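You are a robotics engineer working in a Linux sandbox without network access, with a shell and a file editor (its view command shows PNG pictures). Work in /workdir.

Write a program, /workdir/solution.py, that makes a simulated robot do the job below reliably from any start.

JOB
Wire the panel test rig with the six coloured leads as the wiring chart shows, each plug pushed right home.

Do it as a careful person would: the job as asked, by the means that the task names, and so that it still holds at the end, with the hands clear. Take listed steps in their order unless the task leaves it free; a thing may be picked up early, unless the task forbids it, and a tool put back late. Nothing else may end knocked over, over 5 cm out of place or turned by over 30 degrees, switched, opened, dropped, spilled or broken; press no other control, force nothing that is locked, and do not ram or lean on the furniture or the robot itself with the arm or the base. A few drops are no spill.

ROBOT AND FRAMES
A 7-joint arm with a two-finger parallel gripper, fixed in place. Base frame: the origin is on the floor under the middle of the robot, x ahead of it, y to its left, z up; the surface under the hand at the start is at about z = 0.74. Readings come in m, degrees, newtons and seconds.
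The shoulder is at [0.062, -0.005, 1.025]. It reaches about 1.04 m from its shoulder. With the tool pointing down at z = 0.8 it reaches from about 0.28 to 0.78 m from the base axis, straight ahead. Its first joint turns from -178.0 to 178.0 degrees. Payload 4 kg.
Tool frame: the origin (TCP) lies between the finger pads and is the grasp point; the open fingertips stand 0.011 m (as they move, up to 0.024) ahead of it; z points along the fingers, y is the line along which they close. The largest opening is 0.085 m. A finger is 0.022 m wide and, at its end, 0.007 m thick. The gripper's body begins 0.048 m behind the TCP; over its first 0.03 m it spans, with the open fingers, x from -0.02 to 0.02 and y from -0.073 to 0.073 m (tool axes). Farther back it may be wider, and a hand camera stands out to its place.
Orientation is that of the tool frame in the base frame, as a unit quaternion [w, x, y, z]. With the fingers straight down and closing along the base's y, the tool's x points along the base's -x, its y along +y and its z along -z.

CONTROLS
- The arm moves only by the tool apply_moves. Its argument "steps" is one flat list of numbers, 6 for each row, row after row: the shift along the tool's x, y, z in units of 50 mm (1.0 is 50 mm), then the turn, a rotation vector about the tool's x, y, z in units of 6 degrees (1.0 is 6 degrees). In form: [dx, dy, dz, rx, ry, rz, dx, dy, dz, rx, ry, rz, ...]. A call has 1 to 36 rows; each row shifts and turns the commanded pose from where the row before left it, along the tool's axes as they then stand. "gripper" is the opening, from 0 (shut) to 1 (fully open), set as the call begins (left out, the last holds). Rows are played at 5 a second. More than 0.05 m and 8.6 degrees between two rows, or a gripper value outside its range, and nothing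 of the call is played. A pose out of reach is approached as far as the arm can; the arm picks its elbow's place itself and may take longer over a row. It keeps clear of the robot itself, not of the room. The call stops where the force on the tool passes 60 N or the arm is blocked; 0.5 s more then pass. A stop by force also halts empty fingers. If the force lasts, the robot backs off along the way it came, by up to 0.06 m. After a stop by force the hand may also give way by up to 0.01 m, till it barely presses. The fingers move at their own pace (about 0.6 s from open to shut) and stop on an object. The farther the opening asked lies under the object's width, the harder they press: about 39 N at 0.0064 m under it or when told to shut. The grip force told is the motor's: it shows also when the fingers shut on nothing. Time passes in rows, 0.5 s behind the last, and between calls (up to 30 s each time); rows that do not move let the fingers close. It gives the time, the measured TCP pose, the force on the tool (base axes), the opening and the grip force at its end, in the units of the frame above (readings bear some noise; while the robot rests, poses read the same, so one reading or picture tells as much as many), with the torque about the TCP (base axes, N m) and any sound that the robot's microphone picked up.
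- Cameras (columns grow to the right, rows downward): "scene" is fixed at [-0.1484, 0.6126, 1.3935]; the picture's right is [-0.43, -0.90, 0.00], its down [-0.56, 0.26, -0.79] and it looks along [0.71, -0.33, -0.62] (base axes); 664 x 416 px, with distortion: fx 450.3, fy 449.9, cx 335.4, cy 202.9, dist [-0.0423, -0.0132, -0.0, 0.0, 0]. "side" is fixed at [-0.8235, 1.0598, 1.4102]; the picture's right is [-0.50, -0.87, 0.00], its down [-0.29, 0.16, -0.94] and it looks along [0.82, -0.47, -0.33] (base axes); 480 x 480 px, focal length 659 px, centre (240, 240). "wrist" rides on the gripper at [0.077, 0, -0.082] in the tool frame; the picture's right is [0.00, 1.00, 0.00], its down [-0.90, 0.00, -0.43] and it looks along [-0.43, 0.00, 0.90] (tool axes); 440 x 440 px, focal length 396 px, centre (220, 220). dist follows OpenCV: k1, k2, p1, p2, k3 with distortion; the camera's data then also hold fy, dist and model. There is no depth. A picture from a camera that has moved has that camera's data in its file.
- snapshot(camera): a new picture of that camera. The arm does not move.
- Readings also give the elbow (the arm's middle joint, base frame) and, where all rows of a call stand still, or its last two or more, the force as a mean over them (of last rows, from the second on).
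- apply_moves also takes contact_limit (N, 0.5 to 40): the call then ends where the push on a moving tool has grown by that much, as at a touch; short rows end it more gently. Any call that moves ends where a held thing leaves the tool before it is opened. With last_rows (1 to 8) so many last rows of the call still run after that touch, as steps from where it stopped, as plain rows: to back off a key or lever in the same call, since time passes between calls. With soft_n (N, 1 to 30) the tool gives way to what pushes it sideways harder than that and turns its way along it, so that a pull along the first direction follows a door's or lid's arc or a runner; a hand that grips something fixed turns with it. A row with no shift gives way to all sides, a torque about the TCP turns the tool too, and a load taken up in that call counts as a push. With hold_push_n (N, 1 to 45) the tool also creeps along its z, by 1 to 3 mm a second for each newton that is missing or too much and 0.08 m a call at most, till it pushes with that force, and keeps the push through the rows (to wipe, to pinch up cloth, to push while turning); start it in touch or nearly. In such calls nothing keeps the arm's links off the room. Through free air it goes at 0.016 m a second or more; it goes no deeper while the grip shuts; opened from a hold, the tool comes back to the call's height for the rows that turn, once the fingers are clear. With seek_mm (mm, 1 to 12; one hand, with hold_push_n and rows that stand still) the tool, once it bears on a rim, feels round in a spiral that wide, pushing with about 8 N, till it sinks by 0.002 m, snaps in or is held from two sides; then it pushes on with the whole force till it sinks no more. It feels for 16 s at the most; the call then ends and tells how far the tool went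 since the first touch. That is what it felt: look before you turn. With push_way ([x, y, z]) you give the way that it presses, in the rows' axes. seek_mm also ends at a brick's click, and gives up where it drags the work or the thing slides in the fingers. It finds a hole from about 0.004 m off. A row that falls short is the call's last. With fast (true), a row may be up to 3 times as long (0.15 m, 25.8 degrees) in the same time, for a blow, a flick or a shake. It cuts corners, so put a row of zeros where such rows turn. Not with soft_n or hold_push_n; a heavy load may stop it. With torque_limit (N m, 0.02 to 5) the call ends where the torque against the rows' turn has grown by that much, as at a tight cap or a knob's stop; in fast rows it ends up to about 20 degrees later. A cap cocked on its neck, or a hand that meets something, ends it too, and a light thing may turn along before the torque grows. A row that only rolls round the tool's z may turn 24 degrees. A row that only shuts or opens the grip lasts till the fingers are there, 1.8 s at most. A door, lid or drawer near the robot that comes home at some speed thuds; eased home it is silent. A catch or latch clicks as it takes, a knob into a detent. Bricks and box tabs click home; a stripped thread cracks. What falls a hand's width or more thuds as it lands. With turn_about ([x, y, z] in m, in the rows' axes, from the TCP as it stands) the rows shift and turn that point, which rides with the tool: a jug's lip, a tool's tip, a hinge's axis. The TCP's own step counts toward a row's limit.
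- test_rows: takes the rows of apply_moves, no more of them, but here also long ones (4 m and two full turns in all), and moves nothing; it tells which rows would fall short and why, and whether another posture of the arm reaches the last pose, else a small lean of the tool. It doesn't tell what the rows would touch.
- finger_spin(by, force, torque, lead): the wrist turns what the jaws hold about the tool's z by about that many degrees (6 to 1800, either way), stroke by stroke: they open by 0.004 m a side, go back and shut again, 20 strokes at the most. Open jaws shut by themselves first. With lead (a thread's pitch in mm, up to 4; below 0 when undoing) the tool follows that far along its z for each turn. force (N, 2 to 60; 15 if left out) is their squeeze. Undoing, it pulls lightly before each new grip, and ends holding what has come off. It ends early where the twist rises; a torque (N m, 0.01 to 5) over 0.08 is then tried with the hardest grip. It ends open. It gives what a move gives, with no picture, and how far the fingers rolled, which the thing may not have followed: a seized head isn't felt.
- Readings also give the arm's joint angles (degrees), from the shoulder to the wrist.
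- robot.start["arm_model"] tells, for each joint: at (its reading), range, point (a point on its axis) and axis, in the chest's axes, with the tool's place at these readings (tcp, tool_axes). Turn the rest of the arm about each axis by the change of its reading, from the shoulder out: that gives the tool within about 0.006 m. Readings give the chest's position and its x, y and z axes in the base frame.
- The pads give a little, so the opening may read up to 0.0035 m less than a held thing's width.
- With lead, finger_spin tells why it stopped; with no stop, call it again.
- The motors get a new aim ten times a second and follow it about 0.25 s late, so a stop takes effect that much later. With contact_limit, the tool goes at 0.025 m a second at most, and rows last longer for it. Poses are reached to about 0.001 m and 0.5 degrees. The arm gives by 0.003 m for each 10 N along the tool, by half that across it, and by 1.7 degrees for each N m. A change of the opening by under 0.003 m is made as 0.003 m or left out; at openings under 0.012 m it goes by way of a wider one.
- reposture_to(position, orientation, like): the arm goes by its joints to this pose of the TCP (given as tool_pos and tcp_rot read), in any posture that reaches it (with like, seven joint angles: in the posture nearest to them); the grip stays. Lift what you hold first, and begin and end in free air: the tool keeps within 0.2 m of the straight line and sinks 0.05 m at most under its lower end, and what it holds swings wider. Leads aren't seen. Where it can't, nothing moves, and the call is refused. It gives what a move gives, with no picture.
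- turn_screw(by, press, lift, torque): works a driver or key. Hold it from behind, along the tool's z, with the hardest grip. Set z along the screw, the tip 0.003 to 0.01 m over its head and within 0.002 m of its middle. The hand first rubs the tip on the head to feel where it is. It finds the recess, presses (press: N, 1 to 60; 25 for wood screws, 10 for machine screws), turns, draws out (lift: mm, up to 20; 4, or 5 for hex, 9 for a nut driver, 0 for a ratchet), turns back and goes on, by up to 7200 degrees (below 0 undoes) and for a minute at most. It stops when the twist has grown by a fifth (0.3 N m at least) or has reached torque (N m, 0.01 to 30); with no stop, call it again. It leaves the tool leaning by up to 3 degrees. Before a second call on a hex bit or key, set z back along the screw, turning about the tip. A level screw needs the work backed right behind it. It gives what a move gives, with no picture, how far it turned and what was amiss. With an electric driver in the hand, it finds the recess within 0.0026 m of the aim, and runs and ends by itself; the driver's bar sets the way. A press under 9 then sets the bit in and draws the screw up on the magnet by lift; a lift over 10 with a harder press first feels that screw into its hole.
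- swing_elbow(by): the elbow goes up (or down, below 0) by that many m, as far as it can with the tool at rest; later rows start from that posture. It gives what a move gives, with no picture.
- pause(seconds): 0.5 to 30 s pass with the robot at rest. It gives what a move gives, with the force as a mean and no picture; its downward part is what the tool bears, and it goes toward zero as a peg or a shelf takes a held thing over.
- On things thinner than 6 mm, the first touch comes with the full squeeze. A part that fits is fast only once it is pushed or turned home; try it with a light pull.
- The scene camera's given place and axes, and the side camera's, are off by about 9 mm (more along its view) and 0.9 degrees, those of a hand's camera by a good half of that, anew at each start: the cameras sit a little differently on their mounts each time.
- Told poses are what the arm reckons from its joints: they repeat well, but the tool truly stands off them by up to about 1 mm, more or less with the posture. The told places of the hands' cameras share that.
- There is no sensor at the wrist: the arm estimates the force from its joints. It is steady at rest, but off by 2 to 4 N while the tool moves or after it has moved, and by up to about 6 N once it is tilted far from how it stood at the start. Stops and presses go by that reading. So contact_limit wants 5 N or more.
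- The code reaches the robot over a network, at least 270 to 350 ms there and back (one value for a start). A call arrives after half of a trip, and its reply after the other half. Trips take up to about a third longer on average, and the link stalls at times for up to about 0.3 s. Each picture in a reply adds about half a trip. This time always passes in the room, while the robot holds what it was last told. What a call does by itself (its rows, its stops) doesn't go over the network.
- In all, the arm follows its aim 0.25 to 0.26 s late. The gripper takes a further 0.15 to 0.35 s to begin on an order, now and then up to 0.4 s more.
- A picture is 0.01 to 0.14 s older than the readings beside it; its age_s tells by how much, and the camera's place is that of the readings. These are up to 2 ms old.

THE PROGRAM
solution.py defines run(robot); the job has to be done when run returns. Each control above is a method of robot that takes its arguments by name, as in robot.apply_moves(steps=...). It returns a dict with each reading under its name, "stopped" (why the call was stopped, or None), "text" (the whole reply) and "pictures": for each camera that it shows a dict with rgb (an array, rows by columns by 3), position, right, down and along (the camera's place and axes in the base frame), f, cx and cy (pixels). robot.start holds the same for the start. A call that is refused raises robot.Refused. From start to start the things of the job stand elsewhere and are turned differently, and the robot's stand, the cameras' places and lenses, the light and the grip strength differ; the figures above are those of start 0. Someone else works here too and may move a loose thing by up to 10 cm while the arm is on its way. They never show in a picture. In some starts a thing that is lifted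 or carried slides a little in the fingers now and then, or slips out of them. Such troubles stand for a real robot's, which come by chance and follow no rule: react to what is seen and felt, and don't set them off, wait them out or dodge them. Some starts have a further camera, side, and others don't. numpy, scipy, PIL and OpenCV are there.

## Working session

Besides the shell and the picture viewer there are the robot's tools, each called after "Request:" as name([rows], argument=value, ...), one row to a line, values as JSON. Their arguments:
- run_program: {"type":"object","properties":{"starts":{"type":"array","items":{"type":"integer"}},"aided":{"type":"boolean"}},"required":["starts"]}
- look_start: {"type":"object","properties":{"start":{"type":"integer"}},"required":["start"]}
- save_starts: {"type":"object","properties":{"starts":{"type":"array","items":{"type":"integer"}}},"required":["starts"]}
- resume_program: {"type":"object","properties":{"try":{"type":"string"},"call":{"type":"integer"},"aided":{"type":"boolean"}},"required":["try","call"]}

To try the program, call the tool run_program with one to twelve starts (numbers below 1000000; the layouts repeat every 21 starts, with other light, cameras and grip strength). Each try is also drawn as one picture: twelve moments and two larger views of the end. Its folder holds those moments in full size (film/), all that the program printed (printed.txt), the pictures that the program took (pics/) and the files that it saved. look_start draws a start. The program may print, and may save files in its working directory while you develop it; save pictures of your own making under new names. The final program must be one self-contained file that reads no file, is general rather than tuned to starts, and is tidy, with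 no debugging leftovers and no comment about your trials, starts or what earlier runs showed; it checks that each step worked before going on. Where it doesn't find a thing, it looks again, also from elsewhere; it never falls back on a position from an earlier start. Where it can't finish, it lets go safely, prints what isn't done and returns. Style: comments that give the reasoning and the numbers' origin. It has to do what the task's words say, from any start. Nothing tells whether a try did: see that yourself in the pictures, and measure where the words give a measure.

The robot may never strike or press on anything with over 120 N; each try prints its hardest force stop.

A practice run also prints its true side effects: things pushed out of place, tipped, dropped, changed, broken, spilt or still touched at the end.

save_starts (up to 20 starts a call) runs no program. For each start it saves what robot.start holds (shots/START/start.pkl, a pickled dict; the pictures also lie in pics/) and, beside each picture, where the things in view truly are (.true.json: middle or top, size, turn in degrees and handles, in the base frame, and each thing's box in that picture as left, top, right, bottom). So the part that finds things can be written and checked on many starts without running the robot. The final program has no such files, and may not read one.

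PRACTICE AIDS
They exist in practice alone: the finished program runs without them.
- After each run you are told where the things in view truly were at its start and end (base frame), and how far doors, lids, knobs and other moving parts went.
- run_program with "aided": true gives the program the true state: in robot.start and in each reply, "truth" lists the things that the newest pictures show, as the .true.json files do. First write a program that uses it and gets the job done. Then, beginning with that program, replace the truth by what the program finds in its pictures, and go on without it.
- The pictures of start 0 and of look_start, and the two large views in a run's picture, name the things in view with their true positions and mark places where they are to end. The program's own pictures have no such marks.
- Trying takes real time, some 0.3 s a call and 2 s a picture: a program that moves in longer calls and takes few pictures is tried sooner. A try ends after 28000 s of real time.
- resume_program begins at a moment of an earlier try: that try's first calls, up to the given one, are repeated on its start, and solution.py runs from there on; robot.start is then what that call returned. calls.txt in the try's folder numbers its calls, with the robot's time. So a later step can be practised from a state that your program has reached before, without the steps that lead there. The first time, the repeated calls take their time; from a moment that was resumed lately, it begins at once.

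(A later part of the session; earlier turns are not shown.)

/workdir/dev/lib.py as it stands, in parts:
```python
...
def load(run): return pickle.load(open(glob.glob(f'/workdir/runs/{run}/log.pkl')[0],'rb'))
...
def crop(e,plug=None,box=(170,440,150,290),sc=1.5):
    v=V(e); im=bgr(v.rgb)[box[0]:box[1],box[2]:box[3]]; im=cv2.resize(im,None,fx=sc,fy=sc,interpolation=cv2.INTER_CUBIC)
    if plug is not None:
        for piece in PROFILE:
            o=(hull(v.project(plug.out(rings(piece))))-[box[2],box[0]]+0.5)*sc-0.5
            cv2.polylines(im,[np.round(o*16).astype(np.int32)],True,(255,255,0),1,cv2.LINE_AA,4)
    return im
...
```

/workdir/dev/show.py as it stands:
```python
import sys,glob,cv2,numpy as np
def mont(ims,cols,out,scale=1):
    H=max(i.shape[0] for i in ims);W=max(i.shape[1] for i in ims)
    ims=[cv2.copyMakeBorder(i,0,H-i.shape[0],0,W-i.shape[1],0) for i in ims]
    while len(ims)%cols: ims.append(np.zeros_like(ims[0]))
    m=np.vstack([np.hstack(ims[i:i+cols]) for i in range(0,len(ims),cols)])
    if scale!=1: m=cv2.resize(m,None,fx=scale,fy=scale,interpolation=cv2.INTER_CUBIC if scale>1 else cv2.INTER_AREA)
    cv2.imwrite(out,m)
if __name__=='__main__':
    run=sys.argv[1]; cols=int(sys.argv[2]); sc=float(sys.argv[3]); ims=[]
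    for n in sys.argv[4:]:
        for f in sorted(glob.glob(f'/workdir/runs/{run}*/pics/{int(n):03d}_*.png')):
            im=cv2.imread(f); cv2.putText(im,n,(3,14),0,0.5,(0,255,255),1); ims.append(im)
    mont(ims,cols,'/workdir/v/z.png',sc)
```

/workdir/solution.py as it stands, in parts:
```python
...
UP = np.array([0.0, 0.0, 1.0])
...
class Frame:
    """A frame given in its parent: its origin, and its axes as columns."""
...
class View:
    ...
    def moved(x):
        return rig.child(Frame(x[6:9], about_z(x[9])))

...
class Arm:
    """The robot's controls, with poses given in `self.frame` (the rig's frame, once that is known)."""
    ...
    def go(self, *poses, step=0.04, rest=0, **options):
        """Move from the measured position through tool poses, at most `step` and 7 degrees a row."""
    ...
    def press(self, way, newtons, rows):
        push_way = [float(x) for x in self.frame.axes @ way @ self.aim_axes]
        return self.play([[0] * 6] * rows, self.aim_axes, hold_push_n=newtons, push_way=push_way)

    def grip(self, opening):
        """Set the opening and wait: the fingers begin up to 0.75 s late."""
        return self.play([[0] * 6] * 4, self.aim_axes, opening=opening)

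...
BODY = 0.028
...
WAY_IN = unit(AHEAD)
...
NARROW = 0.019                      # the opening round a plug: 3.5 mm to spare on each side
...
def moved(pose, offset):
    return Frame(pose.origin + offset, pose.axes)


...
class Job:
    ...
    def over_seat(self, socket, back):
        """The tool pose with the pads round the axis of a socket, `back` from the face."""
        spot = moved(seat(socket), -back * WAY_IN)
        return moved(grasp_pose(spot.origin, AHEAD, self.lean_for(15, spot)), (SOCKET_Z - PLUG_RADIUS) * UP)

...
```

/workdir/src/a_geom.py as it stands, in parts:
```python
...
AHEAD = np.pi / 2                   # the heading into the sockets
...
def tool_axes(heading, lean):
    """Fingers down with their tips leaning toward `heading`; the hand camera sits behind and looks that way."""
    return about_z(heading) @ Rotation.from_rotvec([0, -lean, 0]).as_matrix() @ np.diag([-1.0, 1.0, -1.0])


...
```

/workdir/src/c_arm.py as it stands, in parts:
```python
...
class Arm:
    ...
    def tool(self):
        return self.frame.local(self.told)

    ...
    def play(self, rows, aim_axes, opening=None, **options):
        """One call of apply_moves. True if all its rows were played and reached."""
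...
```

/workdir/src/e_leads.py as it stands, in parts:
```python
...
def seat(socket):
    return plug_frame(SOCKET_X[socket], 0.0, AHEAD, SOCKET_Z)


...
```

```bash
cd /workdir; grep -v '^   \[' runs/010_start27/printed.txt | grep -v '^options' | cut -c1-150 | head -210
```

```text
{'red': [0, 2], 'black': [1, 3], 'blue': [4, 9], 'yellow': [5, 8], 'white': [6, 11], 'green': [7, 10]}
found 12 of 12 [0.8, 0.8, 0.85, 0.82]
=== take red [160. -60.] 95 -> 2
close 0.99 0.68 [ 0.2 -1.3 -0. ] -0.3
clutter 0.0 True
close 0.99 0.64 [ 0.   0.2 -0.1] 0.1
held 0.86 [ 0.1  0.3 -0.7] 2.4 -7.8
depth [136.9832  -8.6527  41.3648]
gap 2 3.53 0.84 []
shove width 0.0072
gap 2 3.6 0.87 []
found 11 of 12 [0.81, 0.81, 0.81, 0.8]
=== take yellow [ 470. -139.] 84 -> 8
close 0.99 0.87 [-1.9 -0.1  0. ] 0.4
clutter 0.0 True
close 0.99 0.77 [-0.2  0.3  0. ] 0.2
held 0.79 [-0.4  0.3 -0.3] 2.3 -6.9
depth [410.1938 -11.6049  40.5381]
held 0.79 [ 0.   0.1 -0.6] 2.8 -7.3
depth [410.4117  -7.1703  40.8977]
gap 8 -0.91 0.87 ['heard: snap']
shove width 0.0072
gap 8 -0.28 0.87 ['heard: snap']
found 10 of 11 [0.81, 0.81, 0.85, 0.8]
=== take red [ 95. -62.] 89 -> 2
close 0.99 0.69 [-2.3  0.6 -0. ] 0.4
clutter 0.0 True
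close 0.99 0.65 [-0.2 -0.  -0. ] 0.1
held 0.78 [-1.   0.3  0. ] 0.5 -6.7
depth [136.5952 -20.317   48.0078]
held 0.84 [1.  0.5 6.5] 18.1 -10.0
put back
found 10 of 11 [0.81, 0.81, 0.85, 0.83]
=== take red [ 89. -61.] 94 -> 2
close 0.99 0.7 [-2.4 -0.1 -0. ] 0.6
clutter 0.0 True
close 0.99 0.63 [-0.4 -0.1 -0.1] -0.1
held 0.81 [ 0.7  0.5 -1.1] 1.7 -9.0
depth [136.9114 -21.6585  45.294 ]
held 0.84 [1.5 0.3 2.4] 8.2 -9.9
depth [137.0267 -21.2063  43.821 ]
held 0.8 [0.3 0.5 5.5] 15.0 -9.5
put back
found 11 of 11 [0.71, 0.81, 0.81, 0.84, 0.81]
=== take red [129.  -2.] 95 -> 2
close 0.79 0.34 [  3.1 -11.1   0. ] -3.6
clutter 0.0 True
close 0.69 0.23 [-6.7  1.9  0. ] 3.5
bad width 0.0141
found 11 of 11 [0.7, 0.81, 0.8, 0.85, 0.81]
=== take red [ 85. -59.] 97 -> 2
close 0.99 0.69 [-2.6 -0.2 -0. ] -0.3
clutter 0.0 True
room 0.035000000149011605
dig out red cost 0.0 length 0.0783 [  98. -139.    6.] 103 to [  86. -293.    6.] 90
cord width 0.0032
found 11 of 11 [0.71, 0.81, 0.81, 0.81]
=== take red [  82. -217.] 89 -> 2
close 0.99 0.7 [-1.8 -0.5 -0. ] -0.7
clutter 0.0 True
close 0.99 0.68 [-0.1  0.1 -0.1] 0.2
held 0.8 [ 2.7  0.4 -1.8] 0.6 -11.5
depth [136.7883 -21.0436  42.7818]
held 0.81 [1.3 0.1 2.5] 9.0 -10.4
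depth [135.8954 -19.7158  40.7491]
held 0.81 [0.9 0.4 5.5] 14.6 -10.8
put back
found 11 of 11 [0.81, 0.81, 0.82]
=== take black [ -24. -129.] 84 -> 1
close 0.82 0.69 [-1.5 -0.6 -0. ] -1.6
clutter 0.0 True
close 0.88 0.71 [-0.2  0.4 -0.2] 0.2
held 0.73 [ 1.8  0.3 -1.6] 3.7 -10.6
depth [44.0199 -7.2078 40.2032]
gap 1 0.2 0.52 ['heard: snap']
shove width 0.0077
gap 1 0.47 0.49 ['heard: snap']
found 10 of 10 [0.81, 0.8, 0.8]
=== take red [126. -19.] 113 -> 2
close 0.97 0.69 [-0.5 -0.9 -0. ] -0.6
clutter 0.0 True
close 0.96 0.62 [-0.6  0.5 -0. ] 0.6
held 0.86 [ 1.6  0.  -1.8] 0.6 -9.9
depth [137.1771  -7.1293  40.0618]
gap 2 -1.04 0.79 ['heard: snap']
shove width 0.0077
gap 2 -0.62 0.81 ['heard: snap']
found 9 of 9 [0.81, 0.85, 0.82]
=== take blue [265. -57.] 105 -> 4
close 0.99 0.73 [-2.6 -0.1 -0. ] -1.1
clutter 0.0 True
close 0.99 0.68 [-0.5  0.4 -0. ] 0.3
held 0.82 [ 0.1  0.  -0.5] 1.9 -8.9
depth [217.0336  -7.387   40.9846]
gap 4 3.78 0.86 []
shove width 0.008
gap 4 3.44 0.87 []
found 8 of 9 [0.81, 0.84, 0.8]
=== take blue [200. -73.] 95 -> 4
close 0.99 0.73 [-1.4 -0.9 -0. ] -1.1
clutter 0.0 True
close 0.99 0.68 [-0.3  0.3 -0.1] 0.5
held 0.81 [-0.1  0.2 -0.5] 1.7 -8.3
depth [214.8987 -22.1555  43.5584]
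held 0.74 [ 0.7 -0.   6.7] 19.3 -10.7
put back
found 9 of 9 [0.81, 0.72, 0.84, 0.8]
=== take blue [201. -71.] 87 -> 4
close 0.99 0.73 [-0.9 -0.4  0. ] -0.6
clutter 0.0 True
close 0.99 0.69 [-0.6 -0.2 -0.1] 0.0
held 0.82 [ 1.1  0.3 -1.6] 0.9 -9.2
depth [216.5696 -21.178   45.3623]
held 0.78 [0.8 0.5 1.8] 7.0 -9.0
depth [216.8514 -21.0568  44.1182]
held 0.81 [-0.2 -0.1  5.8] 15.7 -9.0
put back
found 9 of 9 [0.81, 0.73, 0.84, 0.8]
=== take blue [201. -69.] 86 -> 4
close 0.99 0.73 [-1.6 -0.1 -0. ] 0.0
clutter 0.0 True
room 0.0334000001490116
dig out blue cost 2.8 length 0.062299999999999994 [ 198. -133.    6.] 91 to [ 241. -157.    6.] 90
cord width 0.0032
found 9 of 9 [0.8, 0.72, 0.83, 0.83]
=== take blue [253. -93.] 74 -> 4
close 0.93 0.71 [-1.  -0.6  0. ] -1.6
clutter 23.393106 True
room 0.035000000149011605
dig out blue cost 2.8 length 0.0543 [ 237. -146.    6.] 75 to [ 253. -179.    6.] 90
cord width 0.0029
found 9 of 9 [0.81, 0.73, 0.84, 0.82]
=== take blue [ 264. -121.] 66 -> 4
close 0.95 0.68 [-3.5  0.3  0. ] -0.3
clutter 23.851227 True
room 0.035000000149011605
dig out blue cost 2.8 length 0.0543 [ 240. -174.    6.] 67 to [ 262. -299.    6.] 90
cord width 0.0029
found 9 of 9 [0.81, 0.73, 0.84, 0.82]
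=== take blue [218.  -7.] 93 -> 4
close 0.76 0.27 [0.8 1.3 0. ] 0.1
clutter 0.0 True
lost on the way down
found 9 of 9 [0.81, 0.72, 0.83, 0.8]
=== take blue [218.  -7.] 93 -> 4
close 0.77 0.27 [-1.6 -1.4 -0. ] -1.9
clutter 0.0 True
lost on the way down
found 9 of 9 [0.81, 0.73, 0.83, 0.82]
=== take blue [217.  -6.] 93 -> 4
close 0.76 0.29 [-2.3  1.1  0. ] 1.3
clutter 0.0 True
room 0.0342000001490116
dig out blue cost 0.0 length 0.0783 [221. -86.   6.] 95 to [ 236. -143.    6.] 90
cord width 0.0019
found 9 of 9 [0.81, 0.81, 0.81]
=== take blue [250. -72.] 53 -> 4
close 0.99 0.73 [-0.2  0.2 -0. ] -0.4
clutter 0.0 True
close 0.99 0.7 [-0.5  0.1 -0. ] 0.2
held 0.84 [ 1.5  0.4 -1.8] 1.0 -10.2
depth [217.1288  -7.7946  40.6165]
gap 4 -0.48 0.81 ['heard: snap']
shove width 0.0067
gap 4 -0.19 0.83 ['heard: snap']
found 8 of 8 [0.81, 0.83, 0.82]
=== take black [  43. -135.] 97 -> 3
close 0.81 0.68 [-2.1 -0.2 -0.1] -1.2
clutter 0.0 True
close 0.87 0.68 [-0.2 -0.3 -0.1] -0.1
held 0.71 [ 2.6  0.3 -2.5] 1.6 -11.4
depth [176.9242  -6.3401  40.0209]
gap 3 0.33 0.47 ['heard: snap']
shove width 0.0072
gap 3 0.78 0.47 ['heard: snap']
found 7 of 7 [0.8, 0.79]
=== take red [  70. -215.] 115 -> 0
close 0.99 0.7 [-1.6 -0.2 -0. ] 0.1
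clutter 0.0 True
close 0.99 0.68 [-0.3  0.  -0.1] -0.1
held 0.87 [ 1.7  0.4 -2. ] 0.8 -9.9
depth [ -0.2587 -10.3134  41.155 ]
gap 0 -0.56 0.78 ['heard: snap']
shove width 0.0067
gap 0 -0.49 0.81 ['heard: snap']
found 6 of 6 [0.83, 0.81]
=== take white [518. -63.] 89 -> 11
close 0.8 0.84 [-2.8 -0.4  0. ] -0.0
clutter 0.0 True
close 0.86 0.82 [-0.1 -0.1  0. ] 0.0
held 0.49 [-0.5  0.3  1.7] 5.5 -8.1
depth [574.1557 -11.893   43.2709]
held 0.5 [-0.4  0.3  1.8] 7.6 -8.2
depth [573.751  -20.1064  41.3548]
held 0.52 [-0.2  0.5  2.1] 8.0 -8.5
depth [575.6506 -23.1778  43.1868]
held 0.72 [-2.7  0.3 -2. ] 9.7 -6.2
depth [575.2117 -16.2905  38.0571]
put back
found 6 of 6 [0.83, 0.8]
=== take white [518. -65.] 84 -> 11
close 0.81 0.84 [-2.4 -0.6  0. ] 0.4
clutter 0.0 True
close 0.86 0.81 [-0.4  0.1  0. ] 0.1
held 0.51 [-0.2  0.2 -0.3] 2.3 -8.6
depth [573.9603  -7.2641  41.5612]
gap 11 -0.73 0.61 ['heard: snap']
shove width 0.0072
gap 11 -0.33 0.67 ['heard: snap']
found 5 of 5 [0.82]
```

```bash
cd /workdir && awk '/=== take red \[160/,/found 11/' runs/010_start27/printed.txt | cut -c1-220 | head -50;  awk '/=== take yellow \[ 470/,/found 10/' runs/010_start27/printed.txt | cut -c1-220 | sed -n 12,36p
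```

```text
=== take red [160. -60.] 95 -> 2
   [  77.6 #17] look_closely/go p[160.9 -85.2  97.4] F[-0.6 -0.1 -0.9] w19.5 q[-2, 51, -59, 102, -118, -46, -33] 
close 0.99 0.68 [ 0.2 -1.3 -0. ] -0.3
clutter 0.0 True
   [  81.3 #18] look_closely/go p[163.2 -84.7  44.3] F[-0.9  0.1 -0.8] w19.5 q[0, 55, -54, 103, -110, -41, -39] 
close 0.99 0.64 [ 0.   0.2 -0.1] 0.1
   [  83.5 #19] take/go p[161.8 -84.4  27.4] F[ 0.4  0.4 -0.7] w19.5 q[0, 56, -52, 104, -108, -39, -41] 
   [  86.0 #19] wire/take/grip p[161.8 -84.5  27.6] F[-0.2 -0.5 -0.2] w12.0 q[0, 56, -52, 104, -108, -39, -41] 
   [  91.0 #19] plug_in/go p[ 137.9 -120.2   91.3] F[ 0.6  0.8 -2.5] w12.0 q[2, 43, -50, 110, -120, -36, -43] 
   [  92.2 #19] plug_in/go p[ 137.1 -119.5   91.8] F[-0.3  0.6 -1.6] w12.0 q[2, 43, -50, 110, -120, -36, -43] 
held 0.86 [ 0.1  0.3 -0.7] 2.4 -7.8
   [  95.5 #20] plug_in/go p[137.  -49.1  62.6] F[-0.6 -0.5 -0.6] w12.0 q[8, 50, -46, 100, -117, -36, -43] 
   [  96.7 #20] plug_in/go p[137.7 -48.7  62.7] F[ 0.1 -0.6 -0.5] w12.0 q[8, 50, -46, 100, -117, -36, -43] 
   [  99.6 #20] wire/plug_in/press p[137.2 -34.5  62.7] F[-0.7 -4.1 -0.5] w12.0 q[9, 52, -47, 97, -118, -38, -41] 
depth [136.9832  -8.6527  41.3648]
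   [ 102.4 #20] push_home/push/press p[137.  -27.7  61.6] F[ -1.8 -23.    4.7] w12.0 q[9, 53, -47, 94, -120, -41, -38] 
   [ 104.3 #20] push_home/push/press p[137.  -27.9  61.6] F[-0.8 -2.5 -4.5] w12.0 q[9, 53, -47, 95, -118, -39, -40] 
   [ 106.3 #20] push_home/push/grip p[137.5 -26.5  63. ] F[-0.8 -0.7 -0.9] w18.9 q[9, 53, -47, 95, -118, -39, -40] 
gap 2 3.53 0.84 []
   [ 108.5 #21] shove/go p[137.4 -50.8  57.1] F[ 0.1  0.5 -2. ] w18.9 q[8, 52, -47, 98, -119, -39, -40] 
   [ 110.6 #21] push_home/shove/grip p[137.5 -50.6  57. ] F[ 0.5  0.4 -2.1] w7.2 q[8, 52, -47, 98, -119, -39, -40] 
shove width 0.0072
   [ 113.4 #21] shove/push/press p[137.3 -49.7  55.5] F[  0.1 -27.9   7.1] w7.2 q[9, 53, -48, 96, -121, -42, -38] 
   [ 115.3 #21] shove/push/press p[137.2 -49.9  56.1] F[-0.5 -3.7 -1.1] w7.2 q[8, 52, -47, 97, -120, -40, -39] 
   [ 117.4 #21] shove/push/grip p[137.5 -49.7  56.6] F[-0.7 -0.8 -1.1] w18.9 q[9, 52, -47, 98, -119, -39, -40] 
gap 2 3.6 0.87 []
   [ 119.5 #22] rise/go p[137.2 -50.  100.8] F[-0.6 -0.4 -2. ] w18.9 q[7, 49, -51, 96, -124, -44, -36] 
   [ 121.9 #22] survey/go p[ -51.2 -190.6  270.7] F[ 0.1  0.6 -1.1] w85.1 q[21, 31, -64, 89, -150, -77, -44] 
   [ 124.2 #23] survey/go p[  84.6 -254.   242.4] F[-1.3 -0.3 -1.4] w85.1 q[-31, 16, -86, 119, -155, -48, -22] 
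   [ 126.4 #24] survey/go p[ 221.5 -191.2  271.1] F[-0.8  1.6 -0.4] w85.1 q[-15, 35, -68, 87, -147, -79, -9] 
   [ 128.7 #25] survey/go p[ 357.5 -254.9  242.7] F[-0.5 -0.2 -0.3] w85.1 q[-48, 37, -76, 99, -144, -60, 9] 
   [ 131.0 #26] survey/go p[ 493.9 -190.4  272.2] F[-0.2 -0.1 -0.3] w85.1 q[-21, 52, -60, 50, -136, -95, 23] 
   [ 133.3 #27] survey/go p[ 628.8 -254.4  242. ] F[-0.1  0.1 -0.9] w85.1 q[-37, 59, -65, 46, -137, -85, 41] 
   [ 136.9 #28] survey/go p[ 632.2 -147.3  140.2] F[-1.1 -0.2 -1.9] w85.1 q[-24, 74, -67, 27, -134, -85, 64] 
   [ 139.9 #29] survey/go p[ 418.6 -147.   140.9] F[-0.6 -0.3 -0.4] w85.1 q[-22, 42, -43, 95, -142, -36, -10] 
   [ 142.7 #30] survey/go p[ 331.  -147.   139.7] F[-0.9 -0.1 -1.3] w85.1 q[-30, 49, -62, 97, -140, -45, 23] 
   [ 146.3 #31] survey/go p[ 117.8 -146.1  139.3] F[-0.7  0.1 -1. ] w85.1 q[23, 25, -25, 117, -137, -25, -56] 
   [ 148.8 #32] survey/go p[  31.7 -146.5  141.3] F[-0.1  0.1 -0.9] w85.1 q[10, 30, -47, 117, -137, -26, -21] 
   [ 153.1 #33] survey/go p[-108.  -354.   298.6] F[-0.4 -1.  -0.6] w85.1 q[12, 8, -74, 105, -171, -72, -20] 
   [ 156.6 #34] survey/go p[ 149.7 -364.5  299.5] F[ 0.   0.6 -0.5] w85.1 q[-53, 30, -113, 112, -152, -81, -22] 
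   [ 159.4 #35] survey/go p[ 430.1 -364.1  298.5] F[ 0.3 -0.6 -1.2] w85.1 q[-54, 50, -96, 84, -129, -98, 9] 
   [ 162.4 #36] survey/go p[ 674.5 -354.8  299.9] F[-2.1 -0.1 -0.5] w85.1 q[-26, 63, -74, 11, -110, -113, 35] 
found 11 of 12 [0.81, 0.81, 0.81, 0.8]
   [ 192.0 #40] plug_in/go p[410.3 -47.9  62.7] F[ 0.1 -0.3 -0.9] w12.0 q[-21, 76, -78, 75, -103, -65, -6] 
   [ 193.3 #40] plug_in/go p[410.1 -47.9  62.7] F[ 0.2 -0.4 -0.9] w12.0 q[-21, 76, -78, 75, -103, -65, -6] 
   [ 196.1 #40] wire/plug_in/press p[410.7 -36.3  61.8] F[-0.2 -7.8  0.1] w12.0 q[-19, 76, -78, 72, -104, -66, -5] 
depth [410.1938 -11.6049  40.5381]
   [ 197.7 #41] wire/plug_in/shift p[410.  -48.5  62.6] F[-0.3 -1.  -0.9] w12.0 q[-21, 76, -78, 74, -104, -65, -6] 
   [ 200.3 #41] plug_in/go p[ 409.7 -118.5   91.1] F[-0.7 -0.1 -0.9] w12.0 q[-29, 71, -79, 85, -107, -67, -8] 
held 0.79 [ 0.   0.1 -0.6] 2.8 -7.3
   [ 203.6 #42] plug_in/go p[410.3 -48.8  62.4] F[-0.7  0.   0.1] w12.0 q[-21, 75, -77, 75, -104, -64, -7] 
   [ 204.8 #42] plug_in/go p[410.3 -48.8  62.8] F[-0.6  0.1  0.2] w12.0 q[-21, 75, -77, 75, -104, -64, -7] 
   [ 207.7 #42] wire/plug_in/press p[410.5 -32.5  62.1] F[-0.8 -4.3 -1.9] w12.0 q[-19, 76, -77, 72, -105, -65, -5] 
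depth [410.4117  -7.1703  40.8977]
   [ 210.5 #42] push_home/push/press p[410.4 -24.5  62.6] F[ -4.7 -24.5   1.8] w12.0 q[-17, 76, -77, 68, -106, -67, -4] ['heard: snap']
   [ 212.4 #42] push_home/push/press p[410.2 -24.9  62.3] F[ 0.6 -3.  -2.6] w12.0 q[-18, 76, -77, 70, -105, -65, -5] 
   [ 214.2 #42] push_home/push/grip p[410.4 -24.5  63.1] F[-0.6  0.4 -1.1] w18.9 q[-17, 76, -77, 70, -105, -65, -5] 
gap 8 -0.91 0.87 ['heard: snap']
   [ 216.2 #43] shove/go p[410.  -46.2  57.1] F[ 0.9  0.5 -1.1] w18.9 q[-19, 75, -76, 72, -106, -66, -5] 
   [ 218.3 #43] push_home/shove/grip p[410.  -46.   57.1] F[ 0.   0.7 -0.9] w7.2 q[-19, 75, -76, 72, -106, -66, -5] 
shove width 0.0072
   [ 221.1 #43] shove/push/press p[411.6 -45.4  56.3] F[ -5.  -26.7   4.2] w7.2 q[-18, 76, -76, 70, -107, -68, -4] 
   [ 222.9 #43] shove/push/press p[411.  -45.8  56.3] F[-0.2 -2.6 -2.5] w7.2 q[-19, 75, -76, 72, -106, -66, -5] 
   [ 225.0 #43] shove/push/grip p[410.2 -45.2  56.9] F[-0.6  0.6 -1.9] w18.9 q[-18, 75, -76, 72, -106, -66, -5] 
gap 8 -0.28 0.87 ['heard: snap']
   [ 227.1 #44] rise/go p[410.  -45.2  99.9] F[-0.8 -0.6 -1.3] w18.9 q[-18, 72, -77, 70, -109, -70, -4] 
   [ 229.9 #44] survey/go p[ 629.5 -254.3  242.2] F[-0.6  1.6 -1.3] w85.1 q[-38, 66, -86, 45, -118, -92, 35] 
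   [ 232.3 #45] survey/go p[ 493.2 -189.9  271.8] F[-0.4  1.1 -1. ] w85.1 q[-23, 59, -81, 50, -118, -103, 16] 
```

```bash
cd /workdir && for r in 2 4; do grep -v '^   \[' runs/010_start$r/printed.txt | grep -E '^(===|held|depth|gap|put)' | cut -c1-150 | awk '{printf "%s | ", $0} /^===/ {}' | sed 's/=== take/\n/g' | sed "s/\['heard: snap'\]/SNAP/g" | grep held | cut -c1-330; echo; done
```

```text
 green [304. -47.] 66 -> 7 | held 0.83 [ 2.1 -0.3 -1.2] 0.9 -9.6 | depth [337.1655  -3.8862  40.8387] | gap 7 0.04 0.8 SNAP | gap 7 -0.54 0.84 SNAP | 
 yellow [493. -70.] 84 -> 8 | held 0.8 [ 1.3 -0.2 -0.3] 0.0 -8.8 | depth [410.0429  -4.5034  41.1646] | gap 8 -0.11 0.88 SNAP | gap 8 -0.17 0.9 SNAP | 
 black [-42. -54.] 60 -> 1 | held 0.74 [ 1.6  0.1 -2. ] 0.4 -10.2 | depth [43.5055 -3.0384 40.1392] | gap 1 0.23 0.52 SNAP | gap 1 0.65 0.5 SNAP | 
 red [227. -64.] 90 -> 2 | held 0.89 [ 1.2 -0.1 -1.4] 0.6 -9.4 | depth [136.9535  -3.9667  40.9173] | gap 2 -0.33 0.82 SNAP | gap 2 -0.11 0.83 SNAP | 
 white [ 552. -122.] 120 -> 11 | held 0.5 [ 0.8 -0.1 -0.8] 2.9 -9.1 | depth [573.8193  -6.4591  40.4315] | gap 11 -0.55 0.61 SNAP | gap 11 -0.03 0.68 SNAP | 
 green [359. -69.] 99 -> 10 | held 0.84 [ 1.4 -0.  -0.5] 0.7 -9.5 | depth [529.7366  -4.8662  41.076 ] | gap 10 -0.03 0.85 SNAP | gap 10 -0.18 0.84 SNAP | 
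 blue [189. -93.] 95 -> 4 | held 0.84 [ 0.2 -0.2 -0.5] 1.2 -8.1 | depth [217.0352  -6.2334  41.0844] | gap 4 -0.14 0.87 SNAP | gap 4 -0.51 0.87 SNAP | 
 yellow [459. -97.] 51 -> 5 | held 0.8 [ 1.3  0.2 -1.7] 6.9 -9.2 | depth [256.8763  -3.2293  40.6649] | gap 5 -0.94 0.88 SNAP | gap 5 -0.05 0.91 SNAP | 
 red [ 116. -189.] 120 -> 0 | held 0.89 [ 1.9  0.2 -0.6] 1.8 -9.9 | depth [-0.2781 -5.4056 41.0749] | gap 0 -0.29 0.84 SNAP | gap 0 -0.32 0.83 SNAP | 
 blue [ 318. -114.] 119 -> 9 | held 0.82 [ 0.7 -0.1 -1.1] 5.2 -8.9 | depth [454.1598  -4.1937  40.7688] | gap 9 -0.09 0.88 SNAP | gap 9 -0.16 0.87 SNAP | 
 white [611. -90.] 119 -> 6 | held 0.69 [-1. -0.  0.] 1.2 -7.6 | depth [296.6554  -5.8917  42.0615] | gap 6 -0.35 0.58 SNAP | gap 6 0.13 0.68 SNAP | 

 red [138. -60.] 101 -> 2 | held 0.8 [-0.1 -0.9 -0.3] 1.3 -8.4 | depth [136.7671  -6.7871  40.9386] | gap 2 5.4 0.78 [] | gap 2 5.64 0.88 [] | 
 green [311. -69.] 95 -> 7 | held 0.75 [ 2.9 -1.2 -1.6] 0.5 -9.9 | depth [336.733   -5.1688  41.1886] | gap 7 -1.1 0.7 SNAP | gap 7 -0.87 0.81 SNAP | 
 white [ 620. -142.] 57 -> 11 | held 0.66 [ 0.6 -1.1 -0.6] 1.0 -8.2 | depth [573.8005  -5.9513  41.0542] | gap 11 3.57 0.6 [] | gap 11 3.59 0.7 [] | 
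 white [ 565. -164.] 96 -> 11 | held 0.36 [ 8.  -0.  -1.7] 11.9 -16.0 | put back | 
 red [ 72. -72.] 97 -> 2 | held 0.72 [ 1.9 -1.2 -1.4] 0.7 -9.7 | depth [135.8708 -21.2834  45.1076] | held 0.77 [ 3.  -1.   2.9] 11.1 -11.3 | put back | 
 red [ 70. -70.] 99 -> 2 | held 0.71 [-0.1 -0.8 -0.3] 0.8 -7.7 | depth [136.8472 -21.1571  45.5626] | held 0.77 [ 3.1 -1.   1.4] 11.3 -11.1 | put back | 
 green [377. -63.] 100 -> 10 | held 0.75 [ 3.  -0.8 -1.7] 0.7 -11.1 | depth [529.6766  -4.3028  41.006 ] | gap 10 -0.46 0.75 SNAP | gap 10 -1.27 0.8 SNAP | 
 yellow [477. -60.] 111 -> 8 | held 0.81 [ 1.  -0.7  0.2] 0.9 -8.4 | depth [409.4488  -6.3765  41.2944] | gap 8 -0.49 0.85 SNAP | gap 8 -0.35 0.88 SNAP | 
 blue [ 212. -103.] 85 -> 4 | held 0.78 [ 2.8 -1.1 -1.2] 1.5 -11.5 | depth [216.7058  -6.4053  41.1429] | gap 4 -0.44 0.75 SNAP | gap 4 -0.37 0.82 SNAP | 
 blue [ 278. -108.] 90 -> 9 | held 0.79 [ 0.6 -1.  -0.1] 1.0 -8.9 | depth [453.3792  -6.2504  41.4776] | gap 9 -0.33 0.82 SNAP | gap 9 -0.55 0.84 SNAP | 
 black [  42. -147.] 74 -> 3 | held 0.67 [ 3.6 -1.1 -2. ] 3.7 -12.5 | depth [176.9173  -3.8331  40.0149] | gap 3 -0.25 0.54 SNAP | gap 3 0.47 0.5 SNAP | 
```

```bash
cd /workdir && for r in 27 4 2; do echo "== $r"; awk '/^depth/{d=$0; getline a; if (a ~ /push_home/) {getline b; getline c; getline g; print substr(a,index(a,"p[")), "|", substr(g,1,12)}}' runs/010_start$r/printed.txt | cut -c1-200; done; grep -n "hold_push\|press" runs/010_start27/calls.txt | head -5; head -c 1500 runs/010_start27/calls.txt
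```

```text
== 27
p[137.  -27.7  61.6] F[ -1.8 -23.    4.7] w12.0 q[9, 53, -47, 94, -120, -41, -38]  | gap 2 3.53 0
p[410.4 -24.5  62.6] F[ -4.7 -24.5   1.8] w12.0 q[-17, 76, -77, 68, -106, -67, -4] ['heard: snap'] | gap 8 -0.91 
p[ 44.1 -24.3  60.9] F[ -0.2 -15.9   0.6] w12.0 q[30, 47, -29, 95, -134, -31, -40] ['heard: snap'] | gap 1 0.2 0.
p[137.1 -23.4  62.9] F[  1.3 -22.4   2.6] w12.0 q[3, 67, -70, 89, -104, -62, -44] ['heard: snap'] | gap 2 -1.04 
p[217.  -28.9  61.5] F[ -0.4 -23.3   4.5] w12.0 q[6, 51, -38, 89, -137, -38, -16]  | gap 4 3.78 0
p[217.4 -25.4  63.6] F[ -0.6 -24.7   3.6] w11.5 q[-4, 69, -73, 86, -103, -64, -34] ['heard: snap'] | gap 4 -0.48 
p[177.3 -22.8  62.1] F[ -1.8 -22.9   4.7] w12.0 q[11, 51, -37, 89, -136, -39, -20] ['heard: snap'] | gap 3 0.33 0
p[  0.2 -24.9  63.6] F[  2.3 -24.7   2.3] w11.5 q[20, 63, -64, 89, -106, -60, -57] ['heard: snap'] | gap 0 -0.56 
p[574.8 -22.4  62.5] F[ -8.6 -23.4   3.7] w12.0 q[-8, 80, -63, 23, -127, -76, 34] ['heard: snap'] | gap 11 -0.73
p[531.2 -24.7  63.4] F[ -7.9 -25.    4.1] w12.0 q[-11, 82, -82, 36, -105, -80, 21] ['heard: snap'] | gap 10 -0.45
p[337.6 -24.6  62.7] F[ -4.5 -25.    6.9] w11.5 q[-13, 75, -79, 76, -102, -68, -16] ['heard: snap'] | gap 7 -0.12 
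== 4
p[135.9 -27.6  60.4] F[ -1.2 -23.1   3.1] w12.1 q[15, 54, -48, 92, -120, -44, -43]  | gap 2 5.4 0.
p[335.8 -17.   61.9] F[ -3.1 -20.4   0.2] w12.1 q[-9, 74, -76, 78, -103, -68, -22] ['heard: snap'] | gap 7 -1.1 0
p[573.4 -23.5  62.3] F[ -9.4 -22.7   1.5] w12.1 q[-14, 81, -81, 42, -107, -76, 18]  | gap 11 3.57 
p[529.7 -21.8  62.5] F[ -8.6 -23.6   1.9] w12.1 q[-11, 73, -59, 48, -128, -68, 16] ['heard: snap'] | gap 10 -0.46
p[409.2 -22.7  61.4] F[ -5.8 -22.8   4.1] w12.1 q[-10, 68, -62, 70, -120, -61, -5] ['heard: snap'] | gap 8 -0.49 
p[216.2 -22.1  62.3] F[ -2.9 -23.9   2.5] w11.6 q[7, 56, -48, 86, -128, -48, -26] ['heard: snap'] | gap 4 -0.44 
p[453.1 -23.6  61.4] F[ -5.1 -24.5   4.2] w12.1 q[-12, 69, -60, 65, -124, -60, 2] ['heard: snap'] | gap 9 -0.33 
p[176.1 -20.2  63.2] F[ -1.7 -23.9   2.2] w12.1 q[12, 57, -49, 83, -128, -53, -30] ['heard: snap'] | gap 3 -0.25 
== 2
p[337.  -24.2  63.4] F[ -6.5 -24.4   5.1] w11.5 q[-65, 54, -48, 92, -133, -44, 1] ['heard: snap'] | gap 7 0.04 0
p[409.9 -24.2  62.6] F[ -7.4 -24.    6.3] w12.1 q[-69, 58, -48, 81, -136, -48, 13] ['heard: snap'] | gap 8 -0.11 
p[ 43.6 -24.7  63.2] F[ -2.2 -23.9   5.4] w12.1 q[-33, 44, -47, 115, -113, -34, -57] ['heard: snap'] | gap 1 0.23 0
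p[136.5 -24.8  63.7] F[ -2.  -24.1   1.9] w12.1 q[-57, 67, -79, 111, -97, -64, -51] ['heard: snap'] | gap 2 -0.33 
p[574.2 -26.4  62.5] F[-11.6 -23.7   3.5] w12.1 q[-75, 82, -83, 48, -108, -76, 28] ['heard: snap'] | gap 11 -0.55
p[530.2 -25.8  63. ] F[-10.4 -23.5   4.9] w12.1 q[-73, 72, -63, 57, -125, -66, 25] ['heard: snap'] | gap 10 -0.03
p[216.6 -25.4  62.6] F[ -3.3 -24.5   6. ] w11.5 q[-57, 48, -48, 108, -122, -33, -24] ['heard: snap'] | gap 4 -0.14 
p[256.9 -26.5  60.2] F[ -6.  -23.7   3.3] w12.1 q[-75, 73, -82, 109, -91, -60, -35] ['heard: snap'] | gap 5 -0.94 
p[ -0.3 -26.6  62.1] F[ -2.5 -25.2   7.5] w11.5 q[-33, 49, -58, 116, -102, -43, -72] ['heard: snap'] | gap 0 -0.29 
p[454.1 -25.5  60.5] F[ -7.4 -23.4   4.8] w12.1 q[-80, 76, -78, 78, -107, -64, 5] ['heard: snap'] | gap 9 -0.09 
p[296.6 -23.9  63.7] F[ -4.5 -25.6   6.3] w11.5 q[-72, 70, -78, 96, -103, -65, -22] ['heard: snap'] | gap 6 -0.35 
1 1.2 s apply_moves
2 21.1 s reposture_to
3 23.0 s apply_moves
4 23.3 s snapshot
5 26.7 s apply_moves
6 27.0 s snapshot
7 30.0 s apply_moves
8 30.4 s snapshot
9 32.3 s apply_moves
10 32.6 s snapshot
11 34.8 s apply_moves
12 35.2 s snapshot
13 37.4 s apply_moves
14 37.7 s snapshot
15 39.9 s apply_moves
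16 40.2 s snapshot
17 42.4 s apply_moves
18 42.7 s snapshot
19 45.3 s apply_moves
20 45.6 s snapshot
21 50.3 s apply_moves
22 50.7 s snapshot
23 53.2 s apply_moves
24 53.6 s snapshot
25 56.9 s apply_moves
26 57.3 s snapshot
27 59.9 s apply_moves
28 60.2 s snapshot
29 62.9 s apply_moves
30 63.2 s snapshot
31 65.1 s apply_moves
32 65.5 s snapshot
33 67.4 s apply_moves
34 67.8 s snapshot
35 70.5 s apply_moves
36 70.9 s snapshot
37 77.6 s apply_moves
38 77.9 s snapshot
39 81.3 s apply_moves
40 81.7 s snapshot
41 83.5 s apply_moves
42 86.0 s apply_moves
43 91.0 s apply_moves
44 92.2 s apply_moves
45 92.6 s snapshot
46 95.5 s apply_moves
47 96.7 s apply_moves
48 99.6 s apply_moves
49 102.4 s apply_moves
50 104.3 s apply_moves
51 106.3 s apply_moves
52 106.7 s snapshot
53 108.5 s apply_moves
54 110.6 s apply_moves
55 113.4 s apply_moves
56 115.3 s apply_moves
57 117.4 s apply_moves
58 117.7 s snapshot
59 119.5 s apply_moves
60 121.9 s apply_moves
61 122.3 s snapshot
62 124.2 s apply_moves
63 124.6 s snapshot
64 126.4 s apply_moves
65 126.8 s snapshot
66 128.7 s apply_moves
67 129.0 s snapshot
68 131.0 s apply_moves
69 131.3 s snapshot
70 133.3 s apply_moves
71 133.6 s snapshot
72 136.9
```

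```bash
cd /workdir && cat > dev/mkres.py <<'E'
# usage: mkres.py RUN BODYFILE  -> solution.py that resumes with the rig's frame from RUN's log
import sys,glob,pickle,subprocess
run,body=sys.argv[1:3]
e=pickle.load(open(f'/workdir/runs/{run}/log.pkl','rb'))[-1]
s=''.join(open(f).read() for f in sorted(glob.glob('/workdir/src/*.py')))
s+=f'''

def run(robot):
    arm=Arm(robot); arm.frame=Frame({e['frame'][0].tolist()},{e['frame'][1].tolist()}); arm.mount=np.array({e['mount'].tolist()})
    job=Job(arm,{{'red': [0, 2], 'black': [1, 3], 'blue': [4, 9], 'yellow': [5, 8], 'white': [6, 11], 'green': [7, 10]}})
'''+''.join('    '+l for l in open(body))+'\n'+open('/workdir/dev/shim.py').read()
open('/workdir/solution.py','w').write(s)
E
cat > /tmp/b1.py <<'E'
k=2
gap=job.gap(k)
for n in (27,31,35,40):
    pose = moved(job.over_seat(k, gap + BODY + 0.014), -0.005 * UP)
    arm.go(pose, step=0.012, rest=1); arm.grip(0.0)
    for _ in range(3): arm.press(WAY_IN,n,5)
    arm.press(WAY_IN,3,5); arm.grip(NARROW)
    gap=job.gap(k)
E
python dev/mkres.py 010_start27 /tmp/b1.py; sed -n 50,54p runs/010_start4/calls.txt; grep -n "gap 2 5.4" -B3 runs/010_start4/printed.txt | cut -c1-120;  grep -n "gap 11 3.57" -B2 runs/010_start4/printed.txt | cut -c1-120
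```

```text
50 79.5 s snapshot
51 82.1 s apply_moves
52 82.5 s snapshot
53 85.9 s apply_moves
54 86.3 s snapshot
48-   [ 120.4 #29] push_home/push/press p[135.9 -27.6  60.4] F[ -1.2 -23.1   3.1] w12.1 q[15, 54, -48, 92, -120, -44, -4
49-   [ 122.2 #29] push_home/push/press p[135.9 -27.7  60.3] F[-2.4 -4.2 -6. ] w12.1 q[15, 54, -48, 94, -119, -42, -44] 
50-   [ 124.7 #29] push_home/push/grip p[135.9 -27.7  60.5] F[-1.6  1.1 -2.8] w18.9 q[15, 54, -48, 93, -119, -43, -44] 
51:gap 2 5.4 0.78 []
179-   [ 429.8 #101] push_home/push/press p[573.1 -23.8  62.2] F[-2.3 -4.4 -1.4] w12.1 q[-15, 81, -81, 44, -106, -74, 17
180-   [ 432.3 #101] push_home/push/grip p[573.1 -23.8  62.2] F[-0.7  0.6 -1.1] w18.9 q[-15, 81, -81, 44, -106, -74, 17]
181:gap 11 3.57 0.6 []
```

Request:
resume_program(try="010_start27", call=52)

```text
start 27: the program ran to its end; ended at 150 s after 33 calls; force stops 0; side effects: none; picture: runs/011_start27/film.png
truly, at the start (base frame, m): red test lead middle [0.399, 0.241, 0.743]; red plug middle [0.453, 0.356, 0.746], turned -40.0 degrees; red plug middle [0.504, 0.313, 0.746], turned -40.0 degrees; black test lead middle [0.244, 0.294, 0.743]; black plug middle [0.321, 0.395, 0.746], turned -53.0 degrees; black plug middle [0.361, 0.342, 0.746], turned -53.0 degrees; blue test lead middle [0.487, 0.151, 0.743]; blue plug middle [0.523, 0.272, 0.746], turned -31.0 degrees; blue plug middle [0.579, 0.238, 0.746], turned -31.0 degrees; yellow test lead middle [0.547, -0.013, 0.743]; yellow plug middle [0.621, 0.089, 0.746], turned -51.0 degrees; yellow plug middle [0.663, 0.038, 0.746], turned -51.0 degrees; white test lead middle [0.685, -0.052, 0.743]; white plug middle [0.751, 0.057, 0.746], turned -46.0 degrees; white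 plug middle [0.796, 0.009, 0.746], turned -46.0 degrees; green test lead middle [0.55, 0.098, 0.743]
truly, at the end (base frame, m): red test lead middle [0.426, 0.264, 0.754]; red plug middle [0.452, 0.357, 0.746], turned -46.0 degrees; red plug middle [0.525, 0.369, 0.782], turned -44.0 degrees; black test lead middle [0.244, 0.294, 0.743]; black plug middle [0.321, 0.395, 0.746], turned -53.0 degrees; black plug middle [0.361, 0.342, 0.746], turned -53.0 degrees; blue test lead middle [0.487, 0.151, 0.743]; blue plug middle [0.523, 0.272, 0.746], turned -31.0 degrees; blue plug middle [0.579, 0.238, 0.746], turned -31.0 degrees; yellow test lead middle [0.547, -0.013, 0.743]; yellow plug middle [0.621, 0.089, 0.746], turned -51.0 degrees; yellow plug middle [0.663, 0.038, 0.746], turned -51.0 degrees; white test lead middle [0.685, -0.052, 0.743]; white plug middle [0.751, 0.057, 0.746], turned -46.0 degrees; white plug middle [0.796, 0.009, 0.746], turned -46.0 degrees; green test lead middle [0.55, 0.098, 0.743]
[ 108.8 #1] run/run/grip p[137.6 -50.7  57. ] F[-0.6  0.7 -0.9] w18.9 q[8, 52, -47, 97, -120, -39, -39] 
gap 2 4.98 0.86 []
   [ 110.6 #2] run/go p[137.  -52.3  56.5] F[-0.6 -0.8 -1. ] w18.9 q[8, 52, -47, 98, -120, -39, -39] 
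   [ 112.9 #2] run/run/grip p[137.  -52.2  55.6] F[-0.8 -0.2 -1.3] w7.2 q[8, 52, -47, 98, -120, -39, -39] 
   [ 114.7 #2] run/run/press p[137.  -50.4  53.8] F[ -0.4 -30.7   5.2] w7.2 q[9, 53, -48, 95, -122, -42, -37] 
   [ 116.5 #2] run/run/press p[137.  -50.2  53.7] F[ -0.4 -30.5   5.4] w7.2 q[9, 53, -48, 95, -122, -42, -37] 
   [ 118.4 #2] run/run/press p[136.9 -49.4  53.8] F[  1.3 -30.5   5.3] w7.2 q[9, 53, -48, 95, -122, -42, -37] 
   [ 120.2 #2] run/run/press p[136.9 -49.9  55.5] F[-0.3 -4.2 -0.9] w7.2 q[8, 52, -47, 97, -120, -40, -39] 
   [ 122.7 #2] run/run/grip p[136.9 -49.9  55.6] F[-0.3  0.1 -1.4] w18.9 q[8, 52, -47, 97, -120, -40, -39] 
gap 2 4.05 0.86 []
   [ 124.5 #3] run/go p[136.2 -49.2  57.5] F[-0.5  0.2 -2.4] w18.9 q[8, 52, -47, 98, -120, -39, -39] 
   [ 126.5 #3] run/run/grip p[136.4 -49.1  57.6] F[-0.1  0.2 -2.9] w8.0 q[8, 52, -47, 98, -120, -39, -39] 
   [ 128.4 #3] run/run/press p[137.1 -47.5  55.6] F[ -0.3 -33.4   7.2] w8.0 q[9, 53, -48, 95, -122, -43, -37] 
   [ 130.3 #3] run/run/press p[137.2 -47.3  55.6] F[ -0.4 -33.2   7.3] w8.0 q[9, 53, -48, 94, -122, -43, -37] 
   [ 132.1 #3] run/run/press p[137.2 -47.1  55.6] F[ -0.9 -35.6   8.3] w8.0 q[9, 54, -48, 94, -122, -43, -36] 
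   [ 133.9 #3] run/run/press p[136.8 -48.   56.7] F[ 0.5 -3.2 -1.9] w8.0 q[9, 52, -47, 97, -120, -40, -39] 
   [ 136.0 #3] run/run/grip p[137.  -46.6  57.8] F[-0.7 -1.1 -1.2] w19.5 q[9, 52, -47, 97, -120, -40, -38] 
gap 2 3.4 0.86 []
   [ 137.7 #4] run/go p[137.3 -50.6  55.9] F[-0.4  0.1 -1. ] w19.5 q[8, 52, -47, 97, -120, -39, -39] 
   [ 140.0 #4] run/run/grip p[137.4 -50.4  56.1] F[ 0.2  0.4 -1.2] w7.2 q[8, 52, -47, 97, -120, -39, -39] 
   [ 141.8 #4] run/run/press p[137.2 -46.6  53.6] F[ -0.1 -34.9   6.4] w8.0 q[9, 54, -47, 94, -122, -43, -36] 
   [ 143.6 #4] run/run/press p[137.2 -46.1  53.5] F[ -2.7 -36.6   8.8] w8.0 q[10, 54, -48, 93, -122, -44, -36] 
   [ 145.5 #4] run/run/press p[137.7 -45.6  53.4] F[ -5.1 -38.9  10.7] w8.0 q[10, 54, -48, 93, -123, -45, -35] 
   [ 147.3 #4] run/run/press p[136.8 -46.7  54.4] F[ 0.1 -2.9 -1. ] w8.0 q[9, 53, -47, 96, -120, -40, -38] 
   [ 149.4 #4] run/run/grip p[136.7 -44.6  56.4] F[-0.8 -1.2 -1.9] w18.4 q[8, 53, -47, 96, -120, -39, -38] 
gap 2 3.25 0.87 []
real time 66 cpu 1
.
.
.
.
.
.
.
.
.
.
.
.
```

```bash
cd /workdir && head -8 runs/011_start27/printed.txt | cut -c1-200; python - <<'E'
exec(open('/workdir/dev/lib.py').read())
log=load('011_start27'); l2=load('010_start27')
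ims=[crop(e,seat(2),box=(130,440,110,330),sc=1.6) for e in (l2[19],log[0],log[1],log[4])]+[crop(e,seat(8),box=(130,440,110,330),sc=1.6) for e in (l2[42],l2[43])]
mont(ims,3,'v/z.png')
E
```

```text
   [  95.0 #0] <module>/run/run/__init__ p[516.1 359.2 801.6] F[ 0.2  0.5 -1.7] w18.9 q[9, 52, -46, 95, -118, -38, -40] ['taken']
gap 2 5.71 0.79 []
   [  97.4 #1] run/go p[137.5 -53.1  56.4] F[-0.9  1.5 -0.4] w18.9 q[8, 52, -47, 98, -119, -38, -40] 
   [  99.4 #1] run/run/grip p[137.6 -52.8  56.4] F[-0.5  1.8 -0.3] w7.2 q[8, 52, -47, 98, -119, -39, -40] 
   [ 101.3 #1] run/run/press p[137.5 -51.7  54.5] F[  0.6 -25.9   4.3] w7.2 q[8, 53, -47, 96, -121, -41, -38] 
   [ 103.1 #1] run/run/press p[137.5 -51.4  54.4] F[  0.3 -27.4   4.8] w7.2 q[8, 53, -48, 96, -121, -41, -37] 
   [ 104.9 #1] run/run/press p[137.3 -51.3  54.4] F[  0.2 -27.5   4.9] w7.2 q[8, 53, -48, 96, -121, -41, -37] 
   [ 106.8 #1] run/run/press p[137.  -52.   55.8] F[-1.3 -3.5 -0.8] w7.2 q[8, 52, -47, 98, -120, -39, -39] 
```

View /workdir/v/z.png

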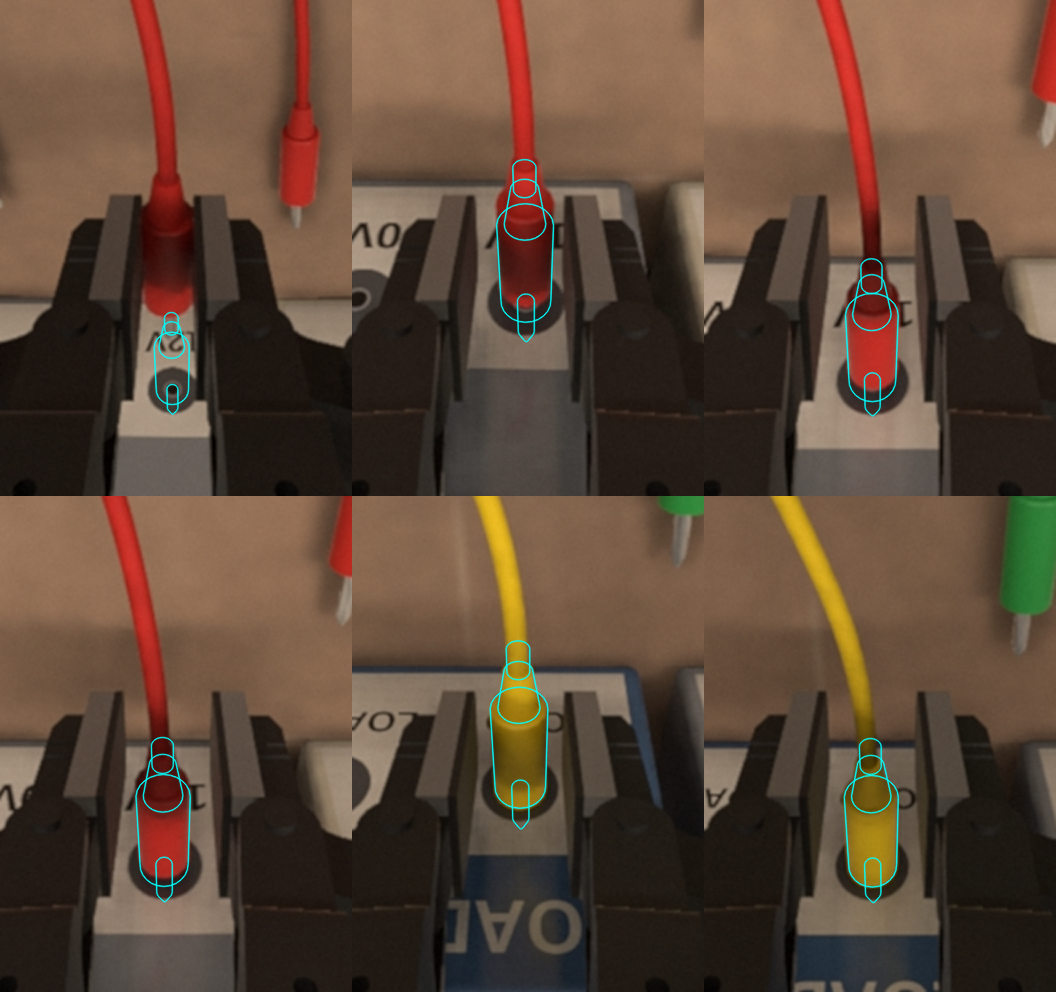

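```bash
cd /workdir && cat > /tmp/b1.py <<'E'
k=2
pw=lambda w:[float(x) for x in arm.frame.axes @ w @ arm.aim_axes]
for n in (8,12,15,18,21,24,27):
    arm.play([[0]*6]*6, arm.aim_axes, hold_push_n=n, push_way=pw(WAY_IN), soft_n=1.5)
    print(n, arm.reply['ft_torque'] @ arm.frame.axes, np.degrees(Rotation.from_matrix(arm.tool.axes@tool_axes(AHEAD,np.radians(15)).T).as_rotvec()))
    if arm.sounds: break
arm.press(WAY_IN,3,5); arm.grip(NARROW)
gap=job.gap(k)
E
python dev/mkres.py 010_start27 /tmp/b1.py; sed -n 44,49p runs/010_start27/calls.txt
```

```text
44 92.2 s apply_moves
45 92.6 s snapshot
46 95.5 s apply_moves
47 96.7 s apply_moves
48 99.6 s apply_moves
49 102.4 s apply_moves
```

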